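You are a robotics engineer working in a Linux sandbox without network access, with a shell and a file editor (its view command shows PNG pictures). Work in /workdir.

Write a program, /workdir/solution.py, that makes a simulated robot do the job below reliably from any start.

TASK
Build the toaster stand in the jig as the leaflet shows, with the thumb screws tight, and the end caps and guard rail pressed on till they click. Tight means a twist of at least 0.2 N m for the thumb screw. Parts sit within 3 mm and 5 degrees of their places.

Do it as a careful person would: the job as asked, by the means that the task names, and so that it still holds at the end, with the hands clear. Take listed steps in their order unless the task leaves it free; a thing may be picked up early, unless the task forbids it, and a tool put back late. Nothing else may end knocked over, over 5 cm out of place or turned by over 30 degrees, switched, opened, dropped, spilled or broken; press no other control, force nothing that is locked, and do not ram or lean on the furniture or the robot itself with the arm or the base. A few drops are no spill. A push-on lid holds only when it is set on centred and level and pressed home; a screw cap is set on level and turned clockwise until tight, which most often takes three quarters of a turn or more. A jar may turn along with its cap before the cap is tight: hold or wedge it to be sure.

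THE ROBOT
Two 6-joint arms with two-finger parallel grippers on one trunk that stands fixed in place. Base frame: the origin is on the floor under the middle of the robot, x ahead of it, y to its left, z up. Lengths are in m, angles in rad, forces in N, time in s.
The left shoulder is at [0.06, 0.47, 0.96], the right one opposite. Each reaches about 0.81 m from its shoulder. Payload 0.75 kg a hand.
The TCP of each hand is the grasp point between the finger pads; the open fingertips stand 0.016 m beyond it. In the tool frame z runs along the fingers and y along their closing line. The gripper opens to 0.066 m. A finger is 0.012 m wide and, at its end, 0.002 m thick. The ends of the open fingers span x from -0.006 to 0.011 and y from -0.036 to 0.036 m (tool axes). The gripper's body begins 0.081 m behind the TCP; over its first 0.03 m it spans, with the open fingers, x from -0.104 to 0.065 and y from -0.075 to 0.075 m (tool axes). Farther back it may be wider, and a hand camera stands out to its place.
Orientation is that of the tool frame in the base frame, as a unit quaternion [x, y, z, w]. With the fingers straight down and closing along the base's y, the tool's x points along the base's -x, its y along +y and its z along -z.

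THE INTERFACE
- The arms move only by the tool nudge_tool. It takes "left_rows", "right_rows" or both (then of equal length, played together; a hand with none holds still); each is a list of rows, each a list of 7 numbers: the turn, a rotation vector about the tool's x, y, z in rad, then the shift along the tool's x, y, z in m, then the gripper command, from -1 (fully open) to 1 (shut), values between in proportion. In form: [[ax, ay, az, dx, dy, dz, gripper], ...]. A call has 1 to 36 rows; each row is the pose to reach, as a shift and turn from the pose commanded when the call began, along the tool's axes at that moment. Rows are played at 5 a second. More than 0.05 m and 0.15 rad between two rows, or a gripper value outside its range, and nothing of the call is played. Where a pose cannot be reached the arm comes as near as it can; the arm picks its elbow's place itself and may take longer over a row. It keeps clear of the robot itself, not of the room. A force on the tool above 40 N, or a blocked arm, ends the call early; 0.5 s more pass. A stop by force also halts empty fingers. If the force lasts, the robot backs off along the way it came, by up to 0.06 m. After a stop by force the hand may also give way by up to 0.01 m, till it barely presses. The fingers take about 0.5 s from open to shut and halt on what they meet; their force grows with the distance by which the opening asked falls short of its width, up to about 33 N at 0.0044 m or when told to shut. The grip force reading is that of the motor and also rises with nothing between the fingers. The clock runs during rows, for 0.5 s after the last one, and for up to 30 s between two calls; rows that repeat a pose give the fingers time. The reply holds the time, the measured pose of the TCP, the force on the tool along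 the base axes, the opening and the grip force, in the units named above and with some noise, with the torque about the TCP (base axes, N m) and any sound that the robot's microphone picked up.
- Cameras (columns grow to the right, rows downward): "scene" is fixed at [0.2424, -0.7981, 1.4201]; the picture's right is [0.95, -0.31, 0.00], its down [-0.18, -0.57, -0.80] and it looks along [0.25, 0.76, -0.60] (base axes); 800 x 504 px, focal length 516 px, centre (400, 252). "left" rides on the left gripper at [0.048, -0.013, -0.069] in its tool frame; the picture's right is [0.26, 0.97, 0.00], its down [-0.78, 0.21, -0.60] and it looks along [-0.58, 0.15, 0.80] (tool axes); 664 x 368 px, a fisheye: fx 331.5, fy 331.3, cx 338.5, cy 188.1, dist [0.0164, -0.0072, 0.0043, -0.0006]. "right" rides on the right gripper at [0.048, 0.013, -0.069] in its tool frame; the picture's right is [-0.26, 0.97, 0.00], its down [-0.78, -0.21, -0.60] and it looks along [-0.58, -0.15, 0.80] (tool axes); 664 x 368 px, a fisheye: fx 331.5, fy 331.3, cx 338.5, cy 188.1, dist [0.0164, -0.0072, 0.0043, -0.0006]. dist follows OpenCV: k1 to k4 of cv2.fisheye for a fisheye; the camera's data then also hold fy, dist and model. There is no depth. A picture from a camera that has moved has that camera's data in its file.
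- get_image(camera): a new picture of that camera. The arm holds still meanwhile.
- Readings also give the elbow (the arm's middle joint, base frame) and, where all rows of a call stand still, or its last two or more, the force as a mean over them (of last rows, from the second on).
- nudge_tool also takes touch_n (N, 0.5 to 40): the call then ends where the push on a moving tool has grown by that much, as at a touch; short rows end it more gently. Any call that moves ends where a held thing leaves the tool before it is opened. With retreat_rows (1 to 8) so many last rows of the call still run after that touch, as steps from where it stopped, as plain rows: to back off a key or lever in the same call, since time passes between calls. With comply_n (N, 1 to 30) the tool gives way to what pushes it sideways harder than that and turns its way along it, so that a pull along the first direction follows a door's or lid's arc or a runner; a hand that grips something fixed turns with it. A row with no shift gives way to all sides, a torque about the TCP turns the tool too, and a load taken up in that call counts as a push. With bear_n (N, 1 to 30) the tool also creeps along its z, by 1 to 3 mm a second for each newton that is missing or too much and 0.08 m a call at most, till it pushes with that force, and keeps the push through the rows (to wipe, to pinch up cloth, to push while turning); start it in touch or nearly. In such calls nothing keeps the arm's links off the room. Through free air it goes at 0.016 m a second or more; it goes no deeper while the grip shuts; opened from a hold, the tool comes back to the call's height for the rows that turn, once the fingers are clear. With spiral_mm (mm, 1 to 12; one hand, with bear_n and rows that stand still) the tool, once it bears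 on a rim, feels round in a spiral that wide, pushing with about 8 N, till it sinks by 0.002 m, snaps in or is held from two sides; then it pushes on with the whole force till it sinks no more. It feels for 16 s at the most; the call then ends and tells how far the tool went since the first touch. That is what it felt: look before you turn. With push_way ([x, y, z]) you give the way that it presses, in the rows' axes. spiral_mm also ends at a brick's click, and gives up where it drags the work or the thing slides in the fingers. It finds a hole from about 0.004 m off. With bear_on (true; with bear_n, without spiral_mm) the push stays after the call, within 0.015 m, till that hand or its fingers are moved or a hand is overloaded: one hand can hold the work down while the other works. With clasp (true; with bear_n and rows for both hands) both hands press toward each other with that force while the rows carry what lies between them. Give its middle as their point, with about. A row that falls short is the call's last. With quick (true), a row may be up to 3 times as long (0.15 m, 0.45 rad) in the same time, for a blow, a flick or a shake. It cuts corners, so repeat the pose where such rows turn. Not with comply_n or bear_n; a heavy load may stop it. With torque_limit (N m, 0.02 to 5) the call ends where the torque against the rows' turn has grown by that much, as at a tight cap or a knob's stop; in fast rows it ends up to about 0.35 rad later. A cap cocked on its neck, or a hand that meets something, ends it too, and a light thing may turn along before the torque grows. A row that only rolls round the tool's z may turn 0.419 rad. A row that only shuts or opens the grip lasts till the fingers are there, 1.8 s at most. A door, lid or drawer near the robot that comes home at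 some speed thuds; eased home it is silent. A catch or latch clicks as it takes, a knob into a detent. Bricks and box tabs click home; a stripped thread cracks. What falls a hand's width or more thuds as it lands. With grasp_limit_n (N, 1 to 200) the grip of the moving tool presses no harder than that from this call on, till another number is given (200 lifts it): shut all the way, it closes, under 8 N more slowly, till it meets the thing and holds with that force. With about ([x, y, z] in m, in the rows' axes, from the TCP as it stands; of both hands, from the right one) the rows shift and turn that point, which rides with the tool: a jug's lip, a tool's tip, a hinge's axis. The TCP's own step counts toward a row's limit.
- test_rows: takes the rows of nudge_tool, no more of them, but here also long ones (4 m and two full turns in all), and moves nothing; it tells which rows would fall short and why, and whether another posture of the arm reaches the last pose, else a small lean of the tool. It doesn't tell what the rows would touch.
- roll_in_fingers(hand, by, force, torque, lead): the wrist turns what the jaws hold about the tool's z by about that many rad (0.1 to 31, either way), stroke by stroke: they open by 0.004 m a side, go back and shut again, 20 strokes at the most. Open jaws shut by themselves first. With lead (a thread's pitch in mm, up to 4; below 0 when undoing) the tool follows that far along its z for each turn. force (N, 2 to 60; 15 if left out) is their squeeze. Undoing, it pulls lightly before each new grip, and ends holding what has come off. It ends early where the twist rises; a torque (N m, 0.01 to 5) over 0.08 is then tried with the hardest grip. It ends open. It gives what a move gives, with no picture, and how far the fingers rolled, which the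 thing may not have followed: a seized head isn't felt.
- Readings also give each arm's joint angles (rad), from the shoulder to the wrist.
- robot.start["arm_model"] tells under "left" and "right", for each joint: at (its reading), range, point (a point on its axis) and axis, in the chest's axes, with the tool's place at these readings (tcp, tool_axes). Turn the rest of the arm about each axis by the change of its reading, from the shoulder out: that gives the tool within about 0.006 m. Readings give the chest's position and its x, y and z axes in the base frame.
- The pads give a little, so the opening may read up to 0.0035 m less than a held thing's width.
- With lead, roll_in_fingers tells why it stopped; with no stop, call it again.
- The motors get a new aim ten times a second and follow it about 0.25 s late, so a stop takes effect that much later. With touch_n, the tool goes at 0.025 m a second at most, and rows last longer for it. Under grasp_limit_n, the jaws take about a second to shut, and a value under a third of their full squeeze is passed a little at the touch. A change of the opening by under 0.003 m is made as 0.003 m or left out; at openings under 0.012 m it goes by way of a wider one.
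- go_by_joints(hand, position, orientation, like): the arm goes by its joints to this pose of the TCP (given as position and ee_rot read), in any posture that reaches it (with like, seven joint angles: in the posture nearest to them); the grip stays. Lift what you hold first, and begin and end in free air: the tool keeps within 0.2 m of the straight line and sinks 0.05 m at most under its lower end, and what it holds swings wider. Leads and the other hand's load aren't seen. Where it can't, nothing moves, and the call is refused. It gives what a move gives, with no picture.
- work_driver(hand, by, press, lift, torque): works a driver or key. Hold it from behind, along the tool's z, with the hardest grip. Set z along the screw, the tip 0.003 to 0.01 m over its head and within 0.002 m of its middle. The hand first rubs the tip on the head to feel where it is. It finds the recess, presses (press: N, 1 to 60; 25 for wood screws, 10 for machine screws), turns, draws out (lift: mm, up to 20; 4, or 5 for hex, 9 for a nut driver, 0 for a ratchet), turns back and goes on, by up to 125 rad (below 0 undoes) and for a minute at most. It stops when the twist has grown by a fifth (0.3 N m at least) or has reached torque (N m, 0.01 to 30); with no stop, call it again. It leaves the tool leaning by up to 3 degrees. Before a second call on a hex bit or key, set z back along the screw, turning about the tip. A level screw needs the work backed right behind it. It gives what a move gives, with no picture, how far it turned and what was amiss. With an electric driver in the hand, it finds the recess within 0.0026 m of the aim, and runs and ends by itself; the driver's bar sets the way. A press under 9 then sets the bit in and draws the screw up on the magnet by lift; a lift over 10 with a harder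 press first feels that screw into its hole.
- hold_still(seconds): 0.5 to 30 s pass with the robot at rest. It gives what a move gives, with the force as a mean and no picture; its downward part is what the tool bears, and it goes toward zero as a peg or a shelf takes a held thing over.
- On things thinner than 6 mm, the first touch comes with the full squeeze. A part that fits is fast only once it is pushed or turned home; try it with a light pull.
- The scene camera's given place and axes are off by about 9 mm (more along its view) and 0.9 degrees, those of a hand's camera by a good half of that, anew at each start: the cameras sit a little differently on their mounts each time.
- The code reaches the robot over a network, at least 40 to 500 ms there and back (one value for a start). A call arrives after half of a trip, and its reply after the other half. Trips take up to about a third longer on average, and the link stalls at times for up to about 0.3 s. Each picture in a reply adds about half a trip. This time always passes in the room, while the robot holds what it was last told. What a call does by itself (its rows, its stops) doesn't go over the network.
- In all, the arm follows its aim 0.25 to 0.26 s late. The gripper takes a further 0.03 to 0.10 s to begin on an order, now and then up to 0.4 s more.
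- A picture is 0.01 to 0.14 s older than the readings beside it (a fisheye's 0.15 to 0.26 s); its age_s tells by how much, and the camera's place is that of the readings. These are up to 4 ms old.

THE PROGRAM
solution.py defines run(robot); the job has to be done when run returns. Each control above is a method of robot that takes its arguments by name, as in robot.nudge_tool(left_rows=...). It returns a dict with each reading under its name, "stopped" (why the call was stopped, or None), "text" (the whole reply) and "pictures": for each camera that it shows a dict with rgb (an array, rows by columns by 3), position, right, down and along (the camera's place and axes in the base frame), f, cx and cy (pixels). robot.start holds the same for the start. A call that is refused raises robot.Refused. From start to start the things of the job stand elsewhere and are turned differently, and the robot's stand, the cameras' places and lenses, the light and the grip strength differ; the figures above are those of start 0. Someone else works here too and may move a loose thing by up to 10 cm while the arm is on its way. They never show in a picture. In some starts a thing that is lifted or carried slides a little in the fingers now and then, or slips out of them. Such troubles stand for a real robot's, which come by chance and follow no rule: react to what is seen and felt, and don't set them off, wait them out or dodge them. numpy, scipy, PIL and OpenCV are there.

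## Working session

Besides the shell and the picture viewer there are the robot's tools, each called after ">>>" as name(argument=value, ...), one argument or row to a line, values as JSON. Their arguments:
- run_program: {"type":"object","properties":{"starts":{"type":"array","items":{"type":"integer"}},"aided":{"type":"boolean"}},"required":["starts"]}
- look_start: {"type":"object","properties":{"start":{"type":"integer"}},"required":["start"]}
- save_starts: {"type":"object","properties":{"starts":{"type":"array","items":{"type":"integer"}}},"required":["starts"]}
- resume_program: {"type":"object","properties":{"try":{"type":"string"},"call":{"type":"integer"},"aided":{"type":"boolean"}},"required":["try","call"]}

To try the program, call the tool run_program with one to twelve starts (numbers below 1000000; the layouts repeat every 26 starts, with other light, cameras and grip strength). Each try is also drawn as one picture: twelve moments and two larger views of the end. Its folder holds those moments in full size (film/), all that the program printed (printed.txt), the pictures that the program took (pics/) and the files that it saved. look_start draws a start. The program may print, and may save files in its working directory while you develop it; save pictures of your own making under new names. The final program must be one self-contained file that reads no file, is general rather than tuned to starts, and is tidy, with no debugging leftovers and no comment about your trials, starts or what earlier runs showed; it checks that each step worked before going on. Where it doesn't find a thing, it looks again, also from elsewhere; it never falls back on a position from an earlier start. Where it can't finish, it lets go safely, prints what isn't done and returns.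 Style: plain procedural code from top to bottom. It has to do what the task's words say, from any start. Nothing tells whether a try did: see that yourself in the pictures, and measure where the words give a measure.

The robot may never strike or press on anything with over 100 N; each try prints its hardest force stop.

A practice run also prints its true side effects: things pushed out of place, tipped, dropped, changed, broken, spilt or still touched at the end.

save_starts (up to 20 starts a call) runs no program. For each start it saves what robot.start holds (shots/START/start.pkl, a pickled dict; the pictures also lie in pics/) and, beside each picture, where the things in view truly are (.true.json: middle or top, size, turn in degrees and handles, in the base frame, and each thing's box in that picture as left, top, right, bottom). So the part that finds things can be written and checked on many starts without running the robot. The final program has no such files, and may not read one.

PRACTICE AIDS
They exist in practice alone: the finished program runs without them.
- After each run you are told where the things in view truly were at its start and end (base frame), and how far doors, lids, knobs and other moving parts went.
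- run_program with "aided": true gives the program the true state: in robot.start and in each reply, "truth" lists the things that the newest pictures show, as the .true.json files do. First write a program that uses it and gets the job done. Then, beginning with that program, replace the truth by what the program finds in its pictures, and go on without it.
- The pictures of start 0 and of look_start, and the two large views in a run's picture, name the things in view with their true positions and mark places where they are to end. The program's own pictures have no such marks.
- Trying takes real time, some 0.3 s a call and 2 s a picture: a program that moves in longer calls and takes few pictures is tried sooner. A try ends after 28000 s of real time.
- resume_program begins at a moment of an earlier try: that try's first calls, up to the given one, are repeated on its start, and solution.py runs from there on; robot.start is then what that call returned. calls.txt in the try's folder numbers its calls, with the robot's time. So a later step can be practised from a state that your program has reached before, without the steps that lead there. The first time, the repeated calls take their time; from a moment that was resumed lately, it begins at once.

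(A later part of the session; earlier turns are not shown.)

```bash
cd /workdir && cat src/l_hands.py
```

```text
# ---------------------------------------------------------------- keeping track

PADS = np.array([0.003, 0, 0.008])


def landmarks():
    return [thing for thing in world.things if thing.kind not in SMALL and not in_hand(thing)]


def look_at(camera, *things, but=None):
    """Take a picture and fit the large things and these to it; gives the view."""
    return look(camera, [*(other for other in landmarks() if not any(other is thing for thing in (*things, but))), *things])


def watch(arm, thing, points, before, close=False):
    """A picture of some points of a thing from a new side, in a list that is empty if the hand finds no way to one."""
    near, far = (0.1, 0.22) if close or thing.kind in SMALL else (0.2, 0.38)
    eyes = [view.pose[:3, 3] for view in before]
    if arm.held or not (go_to_see(arm, points, near, far, eyes, 10 * DEG) or go_to_see(arm, points, far, 2 * far, eyes, 10 * DEG)):
        return []
    return [look_at(arm.name, but=thing)]


def take_views(thing, views):
    for view in views:
        measure_things(view, [thing])
        trace("view", view.camera, view.fits[thing.name], snap(view))  #D
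    take_reading(world.reading)


def doubt_between(thing, other, points):
    """How unsure the places of some of a thing's points are, sideways, as seen from another body."""
    T, rates = place(thing), rates_between(thing, other)
    sideways = [(step_at(T[:3, 3], point) @ rates)[3:5] for point in carry(T, points)]
    return max(np.sqrt(np.linalg.eigvalsh(J @ world.spread @ J.T)[-1]) for J in sideways)


def unsettle_stand():
    for thing in landmarks():
        if thing.done or thing.kind == "jig":
            unsettle(thing, 0.1, 0.4)


def slip_of(thing, turn_deg, shift_mm):
    """The spread of a held thing that may have turned about the closing line and slid between the pads."""
    tool = place(thing.parent)
    M = step_at(carry(tool, PADS), place(thing)[:3, 3]) @ both(tool[:3, :3])
    pried = 2.5 if thing.kind in ("shelf", "rail") else 1
    return M @ size_of(turn_deg * np.array([0.4 * pried, 1, 0.4]), shift_mm * np.array([1, 0.3, 1])) @ M.T


def shifts_in_hand(arm, attempt):
    """Poses into which the held thing may have swung about the closing line; a rail also rolls about its wire."""
    thing, T, pads = arm.held, place(arm.held), carry(arm.pose, PADS)
    swings = (0, 20, -20, 45, -45, 75, -75) if thing.kind in SMALL else (0, 10, -10, 22, -22, 34, -34, 46, -46, 60, -60)
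    rolls = (0, 8, -8, 17, -17, 27, -27, 38, -38) if thing.kind == "rail" else (0,)
    return [turned(turned(T, roll * DEG * T[:3, 0], pads), swing * DEG * arm.pose[:3, 1], pads)
            for swing in swings[:3 + 4 * attempt] for roll in rolls]


def see_snapped(arm):
    """A brace held by its edges has snapped flat between the pads; its holes show which way it has rolled."""
    thing, views = arm.held, [look_at(arm.name)]
    T, pads = place(thing), carry(arm.pose, PADS)
    for end in carry(T, tips_of("brace")):
        views += watch(other_arm(arm), thing, end + np.outer((0, 0.015), Z), views, close=True)
    flat = turned(T, np.arctan2(T[:3, 2] @ arm.pose[:3, 1], T[:3, 1] @ arm.pose[:3, 1]) * T[:3, 0])
    starts = [turned(flat, swing * DEG * arm.pose[:3, 1], pads) for swing in (0, 8, -8, 18, -18)]
    flat = max((fit_near(thing, views, start, slip_of(thing, 6, 4)) for start in starts), key=lambda each: each.merit).pose
    options = [flat, turned(flat, np.pi / 2 * flat[:3, 0])]
    holes = [np.array([lay_on([view], BRACE_HOLES, T, size_of(0.1, 0.7), thing_hulls(thing))[2:] for view in views]) for T in options]
    trace("holes", holes[0].ravel(), holes[1].ravel())  #D
    thing.pose = inverse(arm.pose) @ options[int(np.argmax([(seen[:, 0] - 0.45) @ seen[:, 1] for seen in holes]))]
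    arm.width, thing.lodged = 15 * MM, False
    loosen(thing, slip_of(thing, 1.5, 1.5))
    take_views(thing, views)
    raise Trouble("it has snapped round in the fingers")


def see_held(arm, views=None):
    """Find how the held thing sits in the fingers; if it seems to have shifted, the other hand looks too."""
    if arm.held.kind == "brace" and arm.width > 0.02 and arm.opening < 0.0155:
        see_snapped(arm)
    thing, views = arm.held, views or [look_at(arm.name)]
    for attempt in range(4):
        T, slack, rolls = place(thing), 2.5 if thing.kind in SMALL else 1.5, thing.kind == "rail" and len(views) > 2
        best = near = fit_near(thing, views, T, slip_of(thing, slack, 1.5))
        if near.fit < (0.9 if rolls else 0.72) and near.count >= 12:
            fits = [fit_near(thing, views, start, slip_of(thing, 4 * slack, 4)) for start in shifts_in_hand(arm, attempt)]
            far = max(fits, key=lambda each: each.merit)
            best = far if far.fit > near.fit + (0.015 if rolls else 0.1) and far.merit > near.merit else near
            trace("held far", far.fit, far.count, step_between(T, far.pose) * np.repeat([1 / DEG, 1 / MM], 3))  #D
        trace("held", near.fit, near.count, in_hand_text(arm))  #D
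        if rolls:
            sure = best.fit > 0.8 - 0.05 * attempt
        else:
            sure = near.fit > 0.58 or near.count < 12 if best is near else best.fit > np.clip(near.fit + 0.2, 0.5, 0.62) and len(views) > 1
        if sure:
            if best is not near or rolls:
                thing.pose = inverse(arm.pose) @ best.pose
            loosen(thing, slack_of(thing, best.pose, 1.2) if rolls else slip_of(thing, slack, 1.5))
            return take_views(thing, views)
        for view in views[-1:]: snap(view)  #D
        if attempt < 3:
            points = ends_of("rail", T)[attempt % 2] if thing.kind == "rail" else carry(arm.pose, PADS)
            views = views + watch(other_arm(arm), thing, points, views, close=thing.kind == "rail")
    if thing.kind in SMALL:
        set_aside(arm)
    raise Trouble("it has shifted in the fingers")


# ---------------------------------------------------------------- taking and leaving

def go_to(arm, T):
    """Travel to a pose; if the other arm is in the way, it makes room."""
    q, other = readings_for(arm, T), other_arm(arm)
    if leeway(q) < -0.08:
        raise Trouble("it is out of reach")
    if not other.held and gap_between(arm, q) < FAR:
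        park(other)
    wide = ((0.036, 800), (0.029, 2000)) if load_of(arm) > HEAVY else ()
    if not travel(arm, q, (*wide, (0.025, 400), (0.019, 1200), (0.013, 1200))):
        if not other.held:
            park(other)
        if not travel(arm, q, ((0.013, 1200), (0.008, 2400))):
            raise Trouble("there is no way there")


def approach(arm, target, back, tolerance):
    """Bring the pads to a pose, or to some way before it, along the fingers."""
    return bring(arm, backed(target, back), [PADS], target[:3, 2], tolerance, 3)


def close_on(thing, grip):
    """Go for a thing and shut the fingers on it."""
    arm, opening = grip.arm, grip.width + 2 * grip.margin
    arm.grip = grip_for(opening)
    go_to(arm, backed(place(thing) @ grip.tool, BACK_OFF))
    if in_hand(thing):
        loosen(thing, slip_of(thing, 1.5, 1.5))
    else:
        unsettle(thing, 1.5 if thing.kind in SMALL else 0.4, 1.5)
    for back, tolerance in ((0.02, 1.5 * MM), (0, 1.2 * MM)):
        view = look_at(arm.name, thing)
        trace("before", thing.name, view.fits[thing.name], snap(view))  #D
        if belies(view, thing):
            trouble = "it is not where it was"
            break
        if not approach(arm, place(thing) @ grip.tool, back, tolerance):
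            trouble = "the fingers have met something"
            break
    else:
        set_grip(arm, 1.0)
        arm.width, arm.grip_cost, trouble = grip.width, grip.cost, "the fingers have missed it"
        trace("shut", arm.opening / MM, "of", grip.width / MM)  #D
        if max(grip.width - 4.5 * MM, 0.3 * grip.width) < arm.opening < grip.width + 1.6 * MM:
            return
        set_grip(arm, grip_for(max(opening, arm.opening + 0.006)))
    glide(arm, backed(place(thing) @ grip.tool, BACK_OFF))
    if not in_hand(thing) and thing.kind != "jig":
        forget(thing)
    raise Trouble(trouble)


def note_held(arm, thing, grip):
    """The fingers have drawn the thing between them."""
    attach(thing, arm)
    arm.held, arm.borne, wanted = thing, 1.0, inverse(grip.tool)
    loosen(thing, slip_of(thing, 1.5, 1))
    step = step_at(thing.pose[:3, 3], PADS) @ step_between(thing.pose, wanted)
    rates = np.zeros((3, len(world.spread)))
    rates[:, thing.slot] = step_at(thing.pose[:3, 3], PADS)[[0, 2, 4]]
    world.spread[thing.slot, thing.slot] += np.diag([step[0], 0, step[2], 0, step[4], 0]) ** 2
    learn(rates, step[[0, 2, 4]], np.diag([1.5 * DEG, 1.5 * DEG, 0.5 * MM]) ** 2)
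    thing.G0 = (arm, thing.pose.copy())  #D


def let_go(arm, opening, parent=None, spread=None):
    """Open the fingers and back off along them."""
    thing = arm.held
    if thing:
        attach(thing, parent)
        loosen(thing, size_of(1.5, 1.5) if spread is None else spread, middle_of(thing.form, place(thing)))
    arm.held = None
    set_grip(arm, grip_for(opening))
    glide(arm, backed(arm.pose, BACK_OFF))


def wiggle(arm, start, target, radius, twist=0.0):
    """Go from one pose to another in a widening and narrowing spiral."""
    step, shares = step_between(start, target), np.linspace(0, 1, 24)
    sizes, angles = np.sin((0.25 + 0.75 * shares) * np.pi), 23 * shares * np.pi / 4
    poses = [moved(start, share * step + size * np.array([0, 0, twist * np.sin(0.6 * a), radius * np.cos(a), radius * np.sin(a), 0]))
             for share, size, a in zip(shares, sizes, angles)]
    follow(arm, readings_for(arm, poses), free=False)


def way_out(thing):
    """The first shift that lifts a thing most freely from among the others."""
    arm, placed = in_hand(thing), obstacles([thing])
    ways = [Z, unit(0.1 * Z - arm.pose[:3, 2])] + [unit((np.cos(a), np.sin(a), rise)) for rise in (2, 0.8) for a in np.arange(8) * np.pi / 4]
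    balls = np.vstack([placed_balls(place(thing), thing.form.balls), placed_balls(arm.pose, hand_balls(arm, arm.opening))])
    before = room_gap(balls[:, None], placed)
    steps = np.linspace(0.15, 1, 7) * PICK_LIFTS[thing.kind]
    rubbing = [np.maximum(np.minimum(before, 2 * MM) - room_gap((balls + np.append(way, 0) * steps[:, None, None])[:, :, None], placed),
                          0).max(1).sum() + 0.01 * (1 - way[2]) for way in ways]
    return ways[int(np.argmin(rubbing))] * PICK_LIFTS[thing.kind]


def comes_along(arm, tray, height):
    """Whether a tray has risen with the part that is being drawn out of it."""
    unsettle(tray, 0.4, 1.5)
    views, T = [look_at(arm.name)], place(tray)
    M = step_at(middle_of(arm.held.form, place(arm.held)), T[:3, 3])
    lying = fit_near(tray, views, T, slack_of(tray, T, 1))
    risen = lying if lying.fit > 0.72 else fit_near(tray, views, raised(T, 0.8 * height), M @ size_of(250 * height, 300 * height) @ M.T)
    trace("tray", lying.fit, lying.count, risen.fit, snap(views[0]))  #D
    return risen.fit > max(lying.fit + 0.1, 0.6)


def draw_out(arm, bearer):
    """Lift the held part out of its hole; if it binds there, set it back and shake it loose."""
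    thing, start, tray = arm.held, arm.pose, bearer if "tray" in bearer.kind else None
    for radius in np.array([2.5 * (thing.kind == "rail" or not tray), 2.5, 3.5, 4.5]) * MM:
        last = start
        for height in (0.011, 0.024):
            if radius:
                wiggle(arm, last, raised(start, height), radius, 1.5 * DEG)
            else:
                glide(arm, raised(start, height), speed=0.2)
            last = raised(start, height)
            if tray and comes_along(arm, tray, height):
                break
        else:
            return glide(arm, raised(start, PICK_LIFTS[thing.kind]), speed=0.25)
        glide(arm, start, speed=0.15, free=False)
    let_go(arm, arm.width + 2 * MARGINS[-1], tray)
    raise Trouble("it sticks in its tray")


def draw_forth(shelf, grip):
    """Draw the shelf along its tray to where the fingers can come straight down on its pocket."""
    arm, tray = grip.arm, shelf.parent
    close_on(shelf, grip)
    start = shelf.home = place(shelf)
    note_held(arm, shelf, grip)
    arm.borne, hold = 0.4, inverse(shelf.pose)
    glide(arm, raised(start, 0.004) @ hold, raised(drawn_forth(start), 0.004) @ hold, speed=0.15, free=False)
    arm.borne = 0.0
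    glide(arm, drawn_forth(start) @ hold, speed=0.15, free=False)
    let_go(arm, grip.width + 2 * grip.margin)
    set_place(shelf, drawn_forth(start), size_of((0.2, 0.2, 3), (4, 4, 0.4)))
    if tray:
        unsettle(tray, 0.5, 2)
    if not shows(look_at(arm.name), shelf):
        forget(shelf)
        raise Trouble("it has not come along")


def rake(thing, plan):
    """Press the tips of the shut fingers lightly on a thing and drag it along."""
    arm, shift = plan.first.arm, plan.to.pose[:3, 3] - place(thing)[:3, 3]
    arm.grip, thing.raked = 1.0, thing.raked + 1
    go_to(arm, backed(place(thing) @ plan.first.tool, BACK_OFF))
    unsettle(thing, 1.5, 1.5)
    if not belies(look_at(arm.name, thing), thing):
        T = place(thing) @ plan.first.tool
        approach(arm, raised(T, 0.003), 0, 1.5 * MM)
        glide(arm, raised(T, -0.004), shifted(raised(T, -0.004), shift), shifted(raised(T, 0.004), shift), speed=0.15, free=False)
        glide(arm, backed(arm.pose, BACK_OFF))
        set_place(thing, shifted(place(thing), shift), size_of((1, 1, 10), (4, 4, 0.5)), thing.parent)
    arm.grip = -1.0
    forget(thing)


def slide_jig(socket, target):
    """Draw the jig along the table till one of its front sockets is at a place, in short steps and watching it."""
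    jig, lead, stops = things_of("jig")[0], 0.0, 0
    plan = drawing_plan(jig, [jig.pose], grips_of("jig").tools[:, 1, 3] * socket[1] > 0)
    if not plan:
        raise Trouble("the jig's socket is out of reach")
    arm = plan.first.arm
    close_on(jig, plan.first)
    hold = inverse(jig.pose) @ arm.pose
    for _ in range(10):
        rest, before = (target - carry(jig.pose, socket)) * (1, 1, 0), arm.pose[:3, 3]
        trace("slide", rest / MM, lead / MM, yaw_of(jig.pose) / DEG)  #D
        if norm(rest) < 3.5 * MM or arm.opening < 0.02 or stops > 1:
            break
        length = min(norm(rest), 0.01) + lead
        stops += not glide(arm, shifted(jig.pose @ hold, length * unit(rest)), speed=0.15, free=False)
        went = (arm.pose[:3, 3] - before) * (1, 1, 0)
        lead, jig.pose = np.clip(length - went @ unit(rest) - 2 * MM, 0, 0.025), shifted(jig.pose, went)
        for thing in landmarks():
            if thing.parent is None:
                unsettle(thing, *((0.3 + 120 * norm(went), 1 + 300 * norm(went)) if thing is jig else (0.3, 1.5)))
        unsettle_stand()
        for camera in ("scene", arm.name):
            look_at(camera)
    glide(arm, jig.pose @ hold, free=False)
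    let_go(arm, plan.first.width + 2 * plan.first.margin)
    unsettle(jig, 0.3, 1)
    look_at(arm.name)


def tip_up(arm):
    """Raise the shelf by its pocket till it all but hangs from the fingers, then lift it."""
    tools = tipping(place(arm.held)) @ inverse(arm.held.pose)
    arm.borne = 0.5
    follow(arm, paced(arm, [arm.q, *readings_for(arm, raised(tools[1:-1], -MM))], 0.4), free=False)
    arm.borne = 1.0
    glide(arm, tools[-1], speed=0.25)


def pick_up(thing, grip):
    arm, bearer = grip.arm, thing.parent
    close_on(thing, grip)
    thing.home, loose = place(thing), lies_loose(thing)
    note_held(arm, thing, grip)
    if thing.kind == "shelf":
        tip_up(arm)
    elif loose:
        glide(arm, shifted(arm.pose, way_out(thing)), speed=0.25)
    elif bearer and (thing.lodged or thing.kind in ("rail", "screw", "hook")):
        draw_out(arm, bearer)
    else:
        glide(arm, raised(arm.pose, PICK_LIFTS[thing.kind]), speed=0.25)
    trace("lifted", arm.opening / MM)  #D
    for other in world.things:
        if not other.done and other is not thing and norm(middle_of(other.form, place(other)) - thing.home[:3, 3]) < 0.2:
            unsettle(other, 0.3, 1.2 if other is bearer else 0.5)
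    see_held(arm)


def carry_to(arm, T):
    go_to(arm, T @ inverse(arm.held.pose))


def pass_over(thing, plan):
    """Pass a thing from one hand to the other in the air."""
    giver, taker = plan.first.arm, plan.last.arm
    carry_to(giver, plan.to.pose)
    views = [look_at(giver.name)]
    if thing.kind == "shelf":
        views += watch(taker, thing, carry(place(thing), [plan.last.tool[:3, 3], thing.form.centre]), [])
    see_held(giver, views)
    grip = Record(**{**vars(plan.last), "margin": MARGINS[thing.kind in SMALL]})
    close_on(thing, grip)
    giver.held = None
    set_grip(giver, grip_for(giver.width + 2 * grip.margin))
    note_held(taker, thing, grip)
    glide(giver, backed(giver.pose, BACK_OFF))
    park(giver)
    see_held(taker)


def put_down(arm, T, margin):
    """Leave the held thing at rest in a pose."""
    thing = arm.held
    carry_to(arm, raised(T, 0.03))
    see_held(arm)
    bring(arm, raised(T, 0.008) @ inverse(thing.pose), thing.pose[None, :3, 3], -Z, 2 * MM, 2)
    glide(arm, raised(T, -0.001) @ inverse(thing.pose), free=False)
    let_go(arm, arm.width + 2 * margin, spread=size_of(6, 3))
    thing.lodged, thing.moves = False, thing.moves + 1
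    view = look_at(arm.name, thing)
    trace("put down", view.fits[thing.name], snap(view))  #D
    if not shows(view, thing):
        forget(thing)
        raise Trouble("it has rolled away")
    note_bearers()


def set_aside(arm):
    """Be rid of the held thing: a small one is let go just over a free floor, another goes back to where it was."""
    thing, spots = arm.held, np.array(floor_spots())
    if thing.kind in SMALL and len(spots):
        turns = Rotation.random(2500, rng=RANDOM).as_matrix()
        poses, above, beside = laid_at(thing, spots[RANDOM.integers(len(spots), size=len(turns))], turns)
        costs = 60 * (turns @ thing.form.centre)[:, 2] - 60 * (turns @ thing.form.corners.T)[:, 2].min(1)
        costs += 6 * ramp(above, 0.012, 0.004) + 9 * (beside < MM)
        tools = raised(poses, 0.002) @ inverse(thing.pose)
        for _ in range(8):
            tight = room_gap(hand_at(arm, tools, np.full(len(tools), arm.opening + 0.016)), obstacles([thing])) < 2.5 * MM
            tools[tight, 2, 3] += 0.002
            costs += 0.6 * tight
        costs += 9 * tight + reach_cost(arm, 0, tools, raised(tools, 0.03), backed(tools, BACK_OFF))
        go_to(arm, raised(tools[costs.argmin()], 0.03))
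        glide(arm, tools[costs.argmin()], speed=0.2, free=False)
    else:
        way = tipping(thing.home)[::-1] if thing.kind == "shelf" else [raised(thing.home, PICK_LIFTS[thing.kind]), thing.home]
        carry_to(arm, way[0])
        glide(arm, *(T @ inverse(thing.pose) for T in way[1:]), speed=0.2, free=False)
    let_go(arm, arm.opening + 0.016)
    forget(thing)


# ---------------------------------------------------------------- fitting a part into its seat

def gauge(arm, seat):
    """Look, also with the other hand, until it is sure enough how the held part stands to its seat."""
    thing, other, tips = arm.held, other_arm(arm), tips_of(seat.kind)
    points = np.vstack([carry(place(thing), tips), carry(raised(goal_of(seat), DEPTHS[thing.kind]), tips)])
    views = [look_at(arm.name)]
    views += watch(other, thing, points, views)
    if seat.kind == "rail" or seat.kind == "brace" and arm.width > 0.02:
        for end in ends_of(seat.kind, raised(goal_of(seat), DEPTHS[seat.kind])) * 2:
            views += watch(other, thing, end, views, close=True)
    see_held(arm, views)
    for _ in range(2):
        trace("doubt", doubt_between(thing, seat.base, tips) / MM)  #D
        if doubt_between(thing, seat.base, tips) > (0.8 if thing.kind in SMALL else 0.6) * MM:
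            more = watch(other, thing, points, views)
            take_views(thing, more)
            views += more


def height_over(thing, goal):
    tips = tips_of(thing.kind)
    return carry(inverse(goal) @ place(thing), tips)[:, 2].mean() - tips[:, 2].mean()


def sink(arm, seat, turns):
    """Lower the held part into its seat; False if it stays on top."""
    thing, depth, opening = arm.held, DEPTHS[seat.kind], arm.opening
    goal = goal_of(seat, turns)
    tips = carry(thing.pose, tips_of(thing.kind))

    def tool_at(height):
        return raised(goal, height) @ inverse(thing.pose)

    bring(arm, tool_at(depth + 0.004), tips, -Z, 0.9 * MM, 5)
    height, lowest = depth + 0.004, seat.rest - 3 * MM
    while height > lowest:
        lower = max(height - (0.01 if height > depth else 0.008), lowest)
        glide(arm, tool_at(lower), start=tool_at(height), speed=0.15, free=False)
        height = lower
        trace("sink", height / MM, "is", height_over(thing, goal) / MM, off_target(arm, tool_at(height), tips, -Z)[0] / MM, arm.opening / MM)  #D
        for radius in (2.5 * MM, 4.5 * MM, None):
            if arm.opening < opening - 3.5 * MM:
                return False
            if height_over(thing, goal) < max(height, seat.rest) + 3.5 * MM:
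                break
            if radius is None:
                return False
            wiggle(arm, tool_at(height), tool_at(height), radius, 0.3 * radius / max(np.ptp(tips, axis=0).max() / 2, 0.02))
            trace("wiggled", height_over(thing, goal) / MM)  #D
    return True


def misfit(seat, T):
    """How far a part at this pose is from its seat, where 1 is the most that may be."""
    steps = np.array([step_between(goal_of(seat, k), T) for k in range(TURNS.get(seat.kind, 1))])
    if not seat.fast:
        steps[:, 5] -= np.clip(steps[:, 5], 0, seat.rest)
    if seat.kind == "screw":
        steps[:, 2] = 0
    leaning = np.linalg.norm(steps[:, :3], axis=1) / ((12 if seat.kind in SMALL else 4.5) * DEG)
    return np.maximum(leaning, np.linalg.norm(steps[:, 3:], axis=1) / (2.8 * MM)).min()


def whereabouts(thing, seat, turns, views):
    """Where the pictures show a part: in its seat, unless another pose fits them clearly better."""
    goal, depth = raised(goal_of(seat, turns), seat.rest * (not seat.fast)), DEPTHS[seat.kind]
    best = fit_near(thing, views, goal, slack_of(thing, goal, 0.8))
    best.astray = False
    if best.fit < 0.88:
        starts = [place(thing), raised(goal, depth / 3), raised(goal, 0.8 * depth)]
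        if seat.kind == "rail":
            for side, tip in itertools.product(SIDES, carry(goal, tips_of("rail"))):
                starts += [turned(goal, side * 3 * DEG * Z, tip), turned(goal, side * 10 * DEG * goal[:3, 0], tip + 0.061 * Z)]
        stray = max((fit_near(thing, views, T, slack_of(thing, T, 4)) for T in starts), key=lambda each: each.merit)
        stray.astray = misfit(seat, stray.pose) > 1
        trace("where", best.fit, best.count, "stray", stray.fit, stray.count, step_between(goal, stray.pose) * np.repeat([1 / DEG, 1 / MM], 3))  #D
        if stray.fit > max(best.fit + 0.06, 0.6) and stray.merit > best.merit:
            best = stray
    best.seated = best.fit > 0.58 and not best.astray
    return best


def has_gone_astray(arm, seat, turns):
    """Whether the held part is seen beside its seat; the other hand looks at a brace's far end and at both of the rail's."""
    thing, views = arm.held, [look_at(name) for name in HANDS]
    ends = sorted(ends_of(seat.kind, goal_of(seat)), key=lambda end: -norm(end[0] - arm.pose[:3, 3]))
    for end in ends[:{"brace": 1, "rail": 2}.get(seat.kind, 0)]:
        views += watch(other_arm(arm), thing, end, [], close=True)
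        snap(views[-1])  #D
    found = whereabouts(thing, seat, turns, views)
    return found.astray or found.fit < 0.5 and found.count > 100


def lift_off(arm, seat, turns):
    """Raise the held part till it is clear of its seat."""
    glide(arm, raised(arm.pose, DEPTHS[seat.kind] + 0.012 - height_over(arm.held, goal_of(seat, turns))), free=False)


def set_in(arm, seat, turns):
    """Bring the held part over its seat and lower it in."""
    thing, clicks, planned = arm.held, world.clicks, arm.held.pose
    carry_to(arm, raised(goal_of(seat, turns), DEPTHS[seat.kind] + 0.012))
    mark_point("hover")  #D
    for _ in range(3):
        gauge(arm, seat)
        if norm(step_between(planned, thing.pose)[:3]) > (15 if thing.kind in SMALL else 8) * DEG:
            raise Trouble("it has turned in the fingers")
        sunk = sink(arm, seat, turns)
        unsettle_stand()
        if world.clicks > clicks or sunk and not has_gone_astray(arm, seat, turns):
            return
        lift_off(arm, seat, turns)
    raise Trouble("it does not go in")


def seen_in(arm, thing, seat, turns):
    """Look whether a part that has been let go is in its seat, and from other sides if that is in doubt.

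    A hook's head looks much alike from all sides, so its wire has to be seen as well.
    """
    hook, views = seat.kind == "hook", [look_at(name, but=thing) for name in HANDS]
    points = carry(goal_of(seat), HOOK_POINTS if hook else np.vstack([tips_of(seat.kind), thing.form.centre]))
    if hook:
        views = watch(arm, thing, points, views) or views
    for watcher in (arm, other_arm(arm), None):
        found = whereabouts(thing, seat, turns, views)
        if found.seated and found.fit > 0.74 * hook or not watcher:
            break
        views += watch(watcher, thing, points, views)
    trace("seen", seat.name, found.fit, found.count, found.seated)  #D
    if found.fit > 0.58 + 0.06 * hook:
        set_place(thing, found.pose, slack_of(thing, found.pose, 1), seat.base)
        take_views(thing, views)
        return found.seated
    for view in views: snap(view)  #D
    forget(thing)
    return False
```

```bash
cd /workdir && cat src/m_fasten.py src/h_look.py; cat devx.py
```

```text
# ---------------------------------------------------------------- screws

KNOB, KNOB_MARGIN, STROKE_STEP, PITCH, TIGHT = 0.0252, 0.006, 6 * DEG, 0.001, 0.2


def screw_frame(seat):
    """The seat of a screw, with the base's axes as far as the shelf is level."""
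    T = goal_of(seat)
    return pose(T[:3, 3], axes_from(T[:3, 2], Y))


def stroke_poses(seat, grip, angles, height):
    return np.array([screw_frame(seat) @ pose(height * Z, turn(angle * Z)) @ grip for angle in angles])


def stroke_costs(arm, tools, screw):
    """How hard it is to have the open hand at each of a row of poses on a knob."""
    gaps = room_gap(hand_at(arm, tools, np.full(len(tools), KNOB + 2 * KNOB_MARGIN)), obstacles([screw]))
    return reach_cost(arm, 0, tools, raised(tools, 0.006), backed(tools, 0.02)) + 2 * ramp(gaps, 7 * MM, 0) + 9 * (gaps < 2 * MM)


def stroke_plan(arm, seat):
    """The grip on a knob and the angles, clockwise, of the stroke that turns it fastest and with most ease."""
    angles, best = -np.arange(81) * STROKE_STEP, Record(merit=0)
    for grip, _, cost in pinches((0, 0, 21), X, -Z, KNOB / MM, range(-85, 86, 5), [7, 11]):
        tools = stroke_poses(seat, grip, angles, 0)
        costs = stroke_costs(arm, tools, seat.thing) + cost
        swings = np.abs(np.diff(readings_for(arm, tools), axis=0)).max(1)
        for first in range(60):
            for last in range(first + 1, first + 21):
                if max(costs[first], costs[last]) > 5 or swings[last - 1] > 0.4:
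                    break
                merit = (last - first) / (1 + costs[first:last + 1].max()) / (4 + 1.2 * np.maximum(swings[first:last], 0.15).sum())
                if merit > best.merit:
                    best = Record(merit=merit, arm=arm, grip=grip, angles=angles[first:last + 1])
    return best


def swing(arm, poses, grip):
    """Shut or open the fingers, then go briskly through some poses; gives the twist about the upright at the end."""
    arm.grip = grip
    aims = aims_for(arm, paced(arm, readings_for(arm, poses), 2))
    return play(arm, np.vstack([arm.aim, aims, aims[-1]]), free=grip < 1, quick=True)[arm.name + "_wrist_torque"][2]


def start_thread(arm, seat):
    """Turn a screw that has just been set in, as far as the hand comes with it."""
    axis = screw_frame(seat)
    tools = np.array([turned(arm.pose, -k * STROKE_STEP * axis[:3, 2], axis[:3, 3]) for k in range(21)])
    q = readings_for(arm, tools)
    easy = (stroke_costs(arm, tools, arm.held) < 4) & (gap_between(arm, q) > 0.02)
    count = np.cumprod(easy[1:] & (np.abs(np.diff(q, axis=0)).max(1) < 0.4)).sum()
    if count:
        follow(arm, paced(arm, readings_for(arm, raised(tools[:count + 1], -2 * MM))), free=False)
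    seat.turned = count * STROKE_STEP


def return_stroke(arm, poses):
    swing(arm, poses[::-1], grip_for(KNOB + 2 * KNOB_MARGIN))
    across, along = off_target(arm, poses[0], [PADS], poses[0][:3, 2])
    if across > 2 * MM or abs(along) > 2.5 * MM:
        approach(arm, poses[0], 0, 1.2 * MM)


def twist_borne(arm, poses):
    """The most twist that the shut fingers put on a knob, over what the same steps take with open fingers."""
    felt = []
    for grip in (arm.grip, 1.0):
        felt.append([swing(arm, poses[k:k + 2], grip) for k in range(len(poses) - 1)])
        return_stroke(arm, poses)
    trace("twists", np.array(felt) * 10)  #D
    return np.max(np.subtract(felt[1], felt[0]))


def tighten(seat):
    """Turn a screw stroke by stroke till it is down and the fingers, at their hardest grip, slip on its knob."""
    screw = seat.thing
    plan = max((stroke_plan(arm, seat) for arm in world.arms.values()), key=lambda each: each.merit)
    if not plan.merit:
        raise Trouble("it is out of reach")
    arm, twists = plan.arm, []
    trace("stroke", arm.name, plan.merit, plan.angles[[0, -1]] / DEG, np.arccos(-plan.grip[2, 2]) / DEG)  #D

    def poses():
        return stroke_poses(seat, plan.grip, plan.angles, max(RESTING["screw"] - PITCH * seat.turned / (2 * np.pi), 0))

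    if gap_between(arm, readings_for(arm, poses())).min() < FAR:
        park(other_arm(arm))
    arm.grip = grip_for(KNOB + 2 * KNOB_MARGIN)
    go_to(arm, backed(poses()[0], BACK_OFF))
    look_at(arm.name, screw)
    if not (approach(arm, poses()[0], 0.02, 1.5 * MM) and approach(arm, poses()[0], 0, 1.2 * MM)):
        let_go(arm, KNOB + 2 * KNOB_MARGIN)
        raise Trouble("the fingers do not get to its knob")
    down, twist = 2 * np.pi * RESTING["screw"] / PITCH, 0
    for last in max(seat.turned, down) + np.array([1.2, 2.5, 4, 7]):
        for _ in range(200):
            if seat.turned > last:
                break
            twists.append(swing(arm, raised(poses(), -1.5 * MM), 1.0))
            seat.turned += np.ptp(plan.angles)
            return_stroke(arm, poses())
            if len(twists) > 4 and min(twists[-2:]) > np.median(twists) + TIGHT:
                break
        trace("turned", seat.turned / 2 / np.pi, np.array(twists[-8:]) * 10, np.median(twists or [0]))  #D
        twist = twist_borne(arm, poses()[:6])
        if twist > TIGHT + 0.03:
            break
    glide(arm, backed(arm.pose, BACK_OFF))
    unsettle_stand()
    set_place(screw, raised(goal_of(seat), 0.003), size_of(1, (0.5, 0.5, 3)), seat.base)
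    for watcher, far in ((arm, 0.16), (other_arm(arm), 0.2), (arm, 0.25)):
        if go_to_see(watcher, carry(goal_of(seat), (0, 0, 0.014)), 0.1, far, [carry(goal_of(seat), (0, 0, 0.2))], 10 * DEG):
            view = look_at(watcher.name, screw)
            trace("down?", view.fits[screw.name], height_over(screw, goal_of(seat)) / MM, twist, snap(view))  #D
            if shows(view, screw) and height_over(screw, goal_of(seat)) < 1.5 * MM:
                break
    else:
        seat.turned = down * (1 - height_over(screw, goal_of(seat)) / RESTING["screw"])
        raise Trouble("it has not gone down")
    if twist < TIGHT:
        raise Trouble("it is not felt to be tight")
    seat.fast = True


# ---------------------------------------------------------------- push fits

def press(arm, point, forces):
    """Bear down on a point harder and harder till it clicks; the aims allow for the give of the joints."""
    q, clicks, height = arm.q, world.clicks, arm.pose[2, 3]
    give = SOFTNESS * torques_from(true_links(arm), Z, point)
    for force in forces:
        aim = np.clip(aims_for(arm, q[None])[0] - force * give, LOW - 0.1, HIGH)
        reply = play(arm, np.linspace(arm.aim, aim, 4)[[1, 2, 3, 3]], free=False)
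        rd(arm, "press %d sunk %.1f" % (force, (height - arm.pose[2, 3]) / MM))  #D
        if world.clicks > clicks or reply["stopped"] or arm.pose[2, 3] < height - 7 * MM:
            break
    follow(arm, [arm.q, arm.q], free=False)
    unsettle_stand()
    return world.clicks > clicks


def press_on_top(seat):
    """Press a part home with the tips of the shut fingers."""
    thing = seat.thing
    top = np.array([0, 0, thing.form.high[2]])
    azimuths = range(0, 180, 10) if seat.kind == "cap" else range(-40, 41, 10)
    tilts = range(-80, 81, 10) if seat.kind == "cap" else (-75, -65, -55, 55, 65, 75)
    tools = place(thing) @ [grip for a in azimuths for grip, _, _ in pinches(top / MM, turn(a * DEG * Z) @ X, -Z, 0, tilts, [12])]
    options = []
    for arm in world.arms.values():
        touching = tools.copy()
        for _ in range(12):
            touching[room_gap(hand_at(arm, touching, np.zeros(len(tools))), [(thing.form, place(thing))]) < 0, 2, 3] += MM
        costs = reach_cost(arm, 0, touching, raised(touching, 0.02), raised(touching, -0.03)) + RANDOM.random(len(tools))
        costs += room_cost(arm, raised(touching, -2 * MM), np.full(len(tools), -2 * MARGINS[-1]), 0.02, obstacles([thing]))[0]
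        options.append((costs.min(), arm, touching[costs.argmin()]))
    cost, arm, T = min(options, key=lambda option: option[0])
    if not np.isfinite(cost):
        raise Trouble("it is out of reach")
    arm.grip, grip = 1.0, inverse(place(thing)) @ T
    go_to(arm, raised(T, 0.02))
    look_at(arm.name, thing)
    T = place(thing) @ grip
    bring(arm, raised(T, 0.004), [PADS], -Z, 1.2 * MM, 3)
    glide(arm, raised(T, -0.003), speed=0.15, free=False)
    seat.fast = press(arm, carry(place(thing), top), (15, 22, 29, 35, 40))
    glide(arm, raised(T, 0.03), free=False)
    if not seat.fast:
        raise Trouble("it has not clicked")


# ---------------------------------------------------------------- looking

WIDE_OPEN = 0.066


def viewpoints(arm, target, near, far, lowest, count):
    """Poses of the hand from which its camera has the target above or between its fingers."""
    height = RANDOM.uniform(np.sin(lowest), 1, count)
    around = RANDOM.uniform(0, 2 * np.pi, count)
    ways = -np.column_stack([np.sqrt(1 - height ** 2) * np.cos(around), np.sqrt(1 - height ** 2) * np.sin(around), height])
    across = unit(np.cross(ways, RANDOM.normal(size=(count, 3))))
    axes = np.stack([across, np.cross(ways, across), ways], -1)
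    off_centre = RANDOM.normal(size=(count, 3)) * (0.08, 0.12, 0) + (-0.2, 0, 0)
    cameras = np.tile(np.eye(4), (count, 1, 1))
    cameras[:, :3, :3] = axes @ Rotation.from_rotvec(off_centre).as_matrix()
    cameras[:, :3, 3] = target - ways * RANDOM.uniform(near, far, (count, 1))
    return cameras @ inverse(world.cameras[arm.name].pose), cameras[:, :3, 3], ways


def in_sight(arm, tools, points):
    """For poses of the open hand, the share of some points that are in its camera's picture and clear of its fingers."""
    camera = world.cameras[arm.name].pose
    local = (points - tools[:, None, :3, 3]) @ tools[:, :3, :3]
    fingers = gather([(FINGER_HULLS[side], pose((0, side * 0.4875 * WIDE_OPEN, 0))) for side in SIDES])
    clear = ~hidden(camera[:3, 3], local.reshape(-1, 3), fingers, 3 * MM).reshape(local.shape[:2])
    ahead = carry(inverse(camera), local)
    return (clear & (abs(ahead[..., :2]) < ahead[..., 2:] * (1, 0.5)).all(-1)).mean(1)


def go_to_see(arm, points, near, far, seen_from=(), lowest=35 * DEG):
    """Take the hand to where its camera sees these points well, from another side than before, and open it."""
    points = np.atleast_2d(points)
    target = points.mean(0)
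    tools, eyes, ways = viewpoints(arm, target, near, far, lowest, 4000)
    q = readings_for(arm, tools)
    merit = -1.2 * joint_span(q, arm.q) - 0.5 * np.linalg.norm(eyes - target, axis=1) / far - 0.3 * ways[:, 2]
    for eye in seen_from:
        merit -= 1.2 * ramp(np.arccos(np.clip(ways @ unit(target - eye), -1, 1)), 50 * DEG, 0) * (norm(target - eye) < 1.3 * far)
    usable = np.nonzero((leeway(q) > 0.12) & (q[:, 2] > 0.8))[0]
    if len(usable):
        merit[usable] += 3 * in_sight(arm, tools[usable], points)
        usable = usable[np.argsort(-merit[usable])][:150]
        usable = usable[arm_gap(arm, q[usable], WIDE_OPEN) >= 0.03][:40]
    pieces = gather([(form, T) for form, T in obstacles([arm.held], walls=False)] + hulls_of(other_arm(arm)))
    for k in usable:
        merit[k] -= 3 * hidden(eyes[k], points, pieces, -1.5 * MM).mean()
    arrived = any(travel(arm, q[k]) for k in sorted(usable, key=lambda k: -merit[k])[:4])
    if arrived and arm.grip > -1:
        set_grip(arm, -1.0)
    return arrived


def orange_spots(view):
    """The orange blobs that have about the size of a socket: their pixels, places on the table and sizes."""
    mask = (tone_maps(view, 0)[TONES.index("orange")] > 50).astype(np.uint8)
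    _, _, stats, centres = cv2.connectedComponentsWithStats(cv2.morphologyEx(mask, cv2.MORPH_CLOSE, np.ones((5, 5))))
    spots = []
    for centre, area in zip(centres[1:], stats[1:, 4]):
        ray = rays_of(view, centre)[0]
        distance = (TABLE + SOCKETS[0, 2] - view.pose[2, 3]) / min(ray[2], -1e-3)
        size = np.sqrt(area) / view.focal[0] * distance
        if area >= 40 and 0.014 < size < 0.06:
            spots.append(Record(pixel=centre, point=view.pose[:3, 3] + distance * ray, size=size))
    return spots


def take_sockets(view, jig):
    """Take a picture's orange blobs for the jig's sockets, the likeliest pair first; gives how many are taken."""
    refresh(view)
    pairs, taken = list(itertools.product(orange_spots(view), range(4))), 0
    while pairs:
        options, moves = [], rates_between(jig, world.cameras[view.camera])
        for spot, k in pairs:
            point, across = carry(jig.pose, SOCKETS[k]), any_axes(rays_of(view, spot.pixel)[0])[:, :2].T
            rates, miss = across @ (step_at(jig.pose[:3, 3], point) @ moves)[3:], across @ (view.pose[:3, 3] - point)
            noise = np.eye(2) * np.interp(spot.size, (0.018, 0.032), (0.011, 0.004)) ** 2
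            options.append((miss @ np.linalg.solve(rates @ world.spread @ rates.T + noise, miss), spot, k, rates, miss, noise))
        surprise, spot, k, *lesson = min(options, key=lambda option: option[0])
        if surprise > 12:
            break
        learn(*lesson)
        refresh(view)
        pairs, taken = [pair for pair in pairs if pair[0] is not spot and pair[1] != k], taken + 1
    return taken


def jig_from(views):
    """The jig's rough pose from its orange sockets, or None if fewer than three show."""
    spots = [spot.point for view in views for spot in orange_spots(view)]
    if len(spots) < 3:
        return None
    spots = np.array(spots) * (1, 1, 0)
    best, found = 0, None
    for yaw in np.arange(-90, 90, 3) * DEG:
        corners = SOCKETS * (1, 1, 0) @ turn(yaw * Z).T
        for middle in (spots[:, None] - corners).reshape(-1, 3):
            near = np.exp(-(cdist(spots, middle + corners) / 0.04) ** 2)
            if np.sort(near.max(0))[1] > 0.3 and near.sum() + 2 * near.max(0).sum() > best:
                best = near.sum() + 2 * near.max(0).sum()
                middle = middle + np.average(spots[:, None] - corners - middle, (0, 1), near + 1e-9)
                found = pose(middle + TABLE * Z, turn(yaw * Z))
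    return found


def park(arm):
    rest = readings_for(arm, pose((0.27, -0.5 * arm.sign, 1.1), np.diag([-1.0, 1, -1])))
    return joint_span(arm.q, rest) < 0.03 or travel(arm, rest, tries=((0.025, 400), (0.013, 1200), (0.006, 2400)))


def views_of(arm, points, count, near, far, before=(), lowest=35 * DEG, fit=True):
    """Pictures of some points from other sides than before; what is known already is fitted to each."""
    views = []
    for _ in range(count):
        if go_to_see(arm, points, near, far, [view.pose[:3, 3] for view in (*before, *views)], lowest):
            views.append(look(arm.name) if fit else picture_of(arm.name))
    return views
# dev helpers, exec'd after final.py
import pickle,time,sys,json
np.set_printoptions(precision=3,suppress=True,linewidth=200)
class Rec:
    def __init__(s,robot,out='calls.pkl'):
        s.r=robot;s.start=robot.start;s.Refused=robot.Refused;s.f=open(out,'wb');s.n=0;s.truth=robot.start.get('truth');s.put(('start',{},dict(robot.start)))
    def put(s,x): pickle.dump(x,s.f);s.f.flush()
    def __getattr__(s,k):
        def f(**kw):
            s.n+=1;Rec.beat=time.time()
            r=getattr(s.r,k)(**kw);s.put((k,kw,dict(r)));s.last=r;Rec.beat=time.time()
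            if r.get('stopped') or 'heard' in r.get('text',''): trace('!!',k,r.get('stopped'),[l for l in r['text'].split('\n') if 'heard' in l])
            if r.get('truth'): s.truth=r['truth']
            return r
        return f
def load_calls(run):
    f=open(run if run.endswith('pkl') else f'/workdir/runs/{run}/calls.pkl','rb');out=[]
    while True:
        try: out.append(pickle.load(f))
        except EOFError: return out
def notes(r): return [l for l in r['text'].split('\n') if not any(k in l for k in('_position','_ee_rot','force:','_torque','_opening','angles','_elbow','chest','time:','allow'))]
def rz(a): return turn(Z*a*DEG)
def tool(az=0,tilt=0,roll=0): return rz(az)@turn(-Y*tilt*DEG)@np.diag([-1.,1,-1])@rz(-roll)
def truth_things(truth):
    ts=truth['things'] if isinstance(truth,dict) else truth
    return ts
def shots_truth(s):
    out={}
    for c in ('scene','left','right'):
        for t in json.load(open(f'/workdir/shots/{s%26}/pics/000_{c}.true.json'))['things']: out[(t['name'],tuple(t['centre']))]=t
    return sorted(out.values(),key=lambda t:(t['name'],t['centre'][1]))
def init_truth(ts,small=True):
    sp=size_of((.05,.05,.5),(.5,.5,.2));tr=size_of((.05,.05,1),(3,3,.1))
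    by=lambda n:[t for t in ts if t['name']==n]
    t=by('assembly jig')[0];jig=add_thing('jig',pose((*t['centre'][:2],.74),rz(t['yaw']%180-90)),size_of((.01,.01,.3),(.3,.3,.05)))
    fs=sorted(by('side frame'),key=lambda t:-t['centre'][1])
    add_thing('frame tray',pose((*fs[0]['centre'][:2],.74),rz(fs[0]['yaw']-90)),tr)
    for t in fs: add_thing('frame',pose((*t['centre'][:2],.7484),rz(t['yaw']-90))@pose((0,-.009,0)),size_of(.5,(.5,.5,.2)))
    for t in by('cross brace'): add_thing('brace',pose(t['centre'],rz(t['yaw'])),size_of((.3,.3+t['tilt'],.5),.5))
    t=by('steel shelf')[0];add_thing('shelf tray',pose((*t['centre'][:2],.74),rz(t['yaw'])),tr)
    add_thing('shelf',pose((*t['centre'][:2],.7605),rz(t['yaw']+90))@pose((.0065,0,0)),sp)
    for t in by('guard rail'): add_thing('rail',pose((*t['centre'][:2],.7485),rz(t['yaw'])),size_of(1,.5))
    c=by('end cap')+by('thumb screw')
    tray=add_thing('small tray',jig.pose@pose((-.242,0,0)),size_of((.05,.05,3),(10,15,.1)))
    if small:
        for t in by('utensil hook'):
            if t['tilt']<5: add_thing('hook',pose(t['centre'],rz(t['yaw']+90))@pose((.014,0,.015)),size_of(2,1))
        for t in by('thumb screw'):
            if t['tilt']<5: add_thing('screw',pose(t['centre'])@pose((0,0,-.0075)),size_of(1,1))
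        for t in by('end cap'):
            if t['tilt']<5: add_thing('cap',pose(t['centre'],rz(t['yaw']+90))@pose((0,0,-.0095)),size_of(1,1))
    world.walls=[(shape([box(300,0,140,260,0,330,'plain')]),jig.pose.copy())]
def overlay(view,things=None,sc=1.4,hands=False,text=''):
    im=np.ascontiguousarray((255*(view.rgb[:,:,::-1]/255.)**.7).astype(np.uint8));im=cv2.resize(im,None,fx=sc,fy=sc,interpolation=cv2.INTER_CUBIC)
    hul=thing_hulls()
    L=[outline(view,t.form,place(t),hul,view.hulls,5) for t in (things or world.things)]
    if view.camera in world.arms: L+=[outline(view,FINGER_LINES[s],finger_place(world.arms[view.camera],s),spacing=6) for s in SIDES]
    for l in L:
        for u,r in zip(l.pixels,l.rim): cv2.circle(im,(int((u[0]+.5)*sc*4-2),int((u[1]+.5)*sc*4-2)),3,(0,255,0) if r else (0,0,255),-1,cv2.LINE_AA,2)
    if hands:
        for a in world.arms.values():
            if a.name!=view.camera:
                for b in arm_balls(a,true_links(a),a.opening):
                    u=pixels_of(view,b[:3]);d=b[:3]-view.pose[:3,3]
                    if d@view.pose[:3,2]>.02: cv2.circle(im,(int(u[0]*sc),int(u[1]*sc)),int(b[3]/norm(d)*view.focal[0]*sc),(255,128,0),1,cv2.LINE_AA)
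    cv2.putText(im,text,(5,20),0,.6,(255,0,255),2)
    return im
def sheet(ims,out='/workdir/v/c.png',cols=2):
    ims=[cv2.resize(i,(int(ims[0].shape[0]*i.shape[1]/i.shape[0]),ims[0].shape[0])) if i.shape!=ims[0].shape else i for i in ims];w=max(i.shape[1] for i in ims)
    ims=[np.pad(i,((0,0),(0,w-i.shape[1]),(0,0))) for i in ims]
    while len(ims)%cols: ims.append(ims[0]*0)
    cv2.imwrite(out,np.vstack([np.hstack(ims[i:i+cols]) for i in range(0,len(ims),cols)]))
def errs(a):
    e=a.errors;return f'off {e[:6]/DEG} give {e[6:12]/DEG} shift {e[12:15]/MM} drift {e[15:18]/DEG} {e[18:]/MM}'
def which_start():
    import os,re
    return int(re.search(r'start(\d+)',os.getcwd()).group(1))

def watchdog(seconds,idle=240):
    import threading,faulthandler
    t0=time.time()
    def w():
        while True:
            time.sleep(2)
            if time.time()-t0>seconds or time.time()-Rec.beat>idle:
                print('WATCHDOG',time.time()-t0,flush=True);faulthandler.dump_traceback(file=sys.__stderr__);os._exit(3)
    Rec.beat=time.time();threading.Thread(target=w,daemon=True).start()

# ---- logging, snapshots, checkpoints
import os
def _f(x):
    if isinstance(x,(float,np.floating)): return '%.2f'%x if abs(x)<10 else '%.1f'%x
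    if isinstance(x,np.ndarray): return '['+' '.join('%.1f'%v for v in x.ravel())+']'
    if isinstance(x,(tuple,list)): return '('+' '.join(map(_f,x))+')'
    return str(x)
T0=time.time();LOG=None
def trace(*a):
    global LOG
    if LOG is None: LOG=open('log.txt','w')
    r=world.robot;LOG.write('%d %.0f/%.0f %s\n'%(getattr(r,'n',0),time.time()-T0,time.process_time(),' '.join(map(_f,a))));LOG.flush()
def snap(view):
    n=getattr(world.robot,'n',0);os.makedirs('snap',exist_ok=True)
    cv2.imwrite('snap/%d.jpg'%n,overlay(view,text=str(n)),[cv2.IMWRITE_JPEG_QUALITY,88]);return ''
def in_hand_text(arm):
    t=arm.held;G=inverse(t.pose)
    if not hasattr(t,'G0') or t.G0[0] is not arm: t.G0=(arm,t.pose.copy())
    s=step_at(t.G0[1][:3,3],np.array([.003,0,.006]))@step_between(t.G0[1],t.pose);return _f(np.r_[s[:3]/DEG,s[3:]/MM])+' op %.1f'%(arm.opening/MM)
def grip_text(g,P):
    T=P@g.tool;z=T[:3,2];return '%s t%.0f az%.0f m%.0f %s'%(g.arm.name[0],np.arccos(-z[2])/DEG,np.arctan2(z[1],z[0])/DEG,g.margin/MM,np.round(g.tool[:3,3]/MM).astype(int))
def plan_text(th,p):
    return '%s %.2f %s -> %s %s'%(p.way,p.cost,grip_text(p.first,place(th)),grip_text(p.last,p.to.pose),getattr(getattr(p.to,'seat',None),'name',''))
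def _forms(): return {**{('F',k):v for k,v in FORMS.items()},('R',):world.robot}
def mark_point(label=''):
    r=world.robot
    if not isinstance(r,Rec): return
    ids={id(v):k for k,v in _forms().items()}
    class P(pickle.Pickler):
        def persistent_id(s,o): return ids.get(id(o))
    os.makedirs('ck',exist_ok=True);rd=world.reading;world.reading={k:v for k,v in rd.items() if k!='pictures'}
    with open('ck/%d.pkl'%r.n,'wb') as f: P(f).dump(vars(world))
    trace('CK',label)
def resume(robot,run,call):
    fs=_forms();fs[('R',)]=robot
    class U(pickle.Unpickler):
        def persistent_load(s,k): return fs[tuple(k)]
    vars(world).update(U(open(f'/workdir/runs/{run}/ck/{call}.pkl','rb')).load())
    if robot is not None: robot.n=call
def DEBUG(kind,e,good): trace('find',kind,'*' if good else '-',middle_of(FORMS[kind],e.pose)*1000,'tilt',np.arccos(e.pose[2,2])/DEG,'fit',e.fit,'hue',e.hue,'n',e.count)

def rd(arm,label=''):
    r=world.reading;n=arm.name
    trace(label,'p',arm.pose[:3,3]*1000,'F',np.array(r.get(n+'_mean force',r[n+'_force'])),'T*10',np.array(r[n+'_wrist_torque'])*10,'op',arm.opening*1000,'ff',r[n+'_finger_force'],'lag',(arm.aim-arm.q)*1000)
def dev_build(kinds):
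    for kind in kinds:
        if not any(seat.kind == kind for seat in world.seats): world.seats += seats_for(kind)
        skip=[];seats=[s for s in world.seats if s.kind==kind]
        for _ in range(COUNTS[kind]+1):
            for s in seats:
                if s.thing and s.name not in skip:
                    trace('DONE',s.name,fasten(s));skip.append(s.name)
            free=[s for s in seats if not s.thing and s.name not in skip]
            if not free: break
            if not fit_one(free if kind=='hook' else free[:1]):
                trace('FAILED',free[0].name);print('FAILED',free[0].name);skip.append(free[0].name)
                for arm in world.arms.values():
                    if arm.held:
                        try: set_aside(arm)
                        except Trouble as t:
                            trace('set aside',t)
                            if arm.held: return
                if kind in('frame','shelf'): return
                if kind=='hook': break
    return True
_CALLS={}
def replay(run,ck,upto,kind=None,fit=True):
    """offline: resume checkpoint, replay readings, gather views (landmarks fitted)"""
    resume(None,run,ck)
    if run not in _CALLS: _CALLS.clear();_CALLS[run]=load_calls(run)
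    C=_CALLS[run];views={}
    for i in range(ck+1,upto+1):
        k,kw,r=C[i]
        if k=='get_image':
            v=picture_of(kw['camera'],r);views[i]=v
            if fit: measure_things(v,[t for t in landmarks() if t.kind!=kind or t.done])
        else: take_reading(r)
    return views
```

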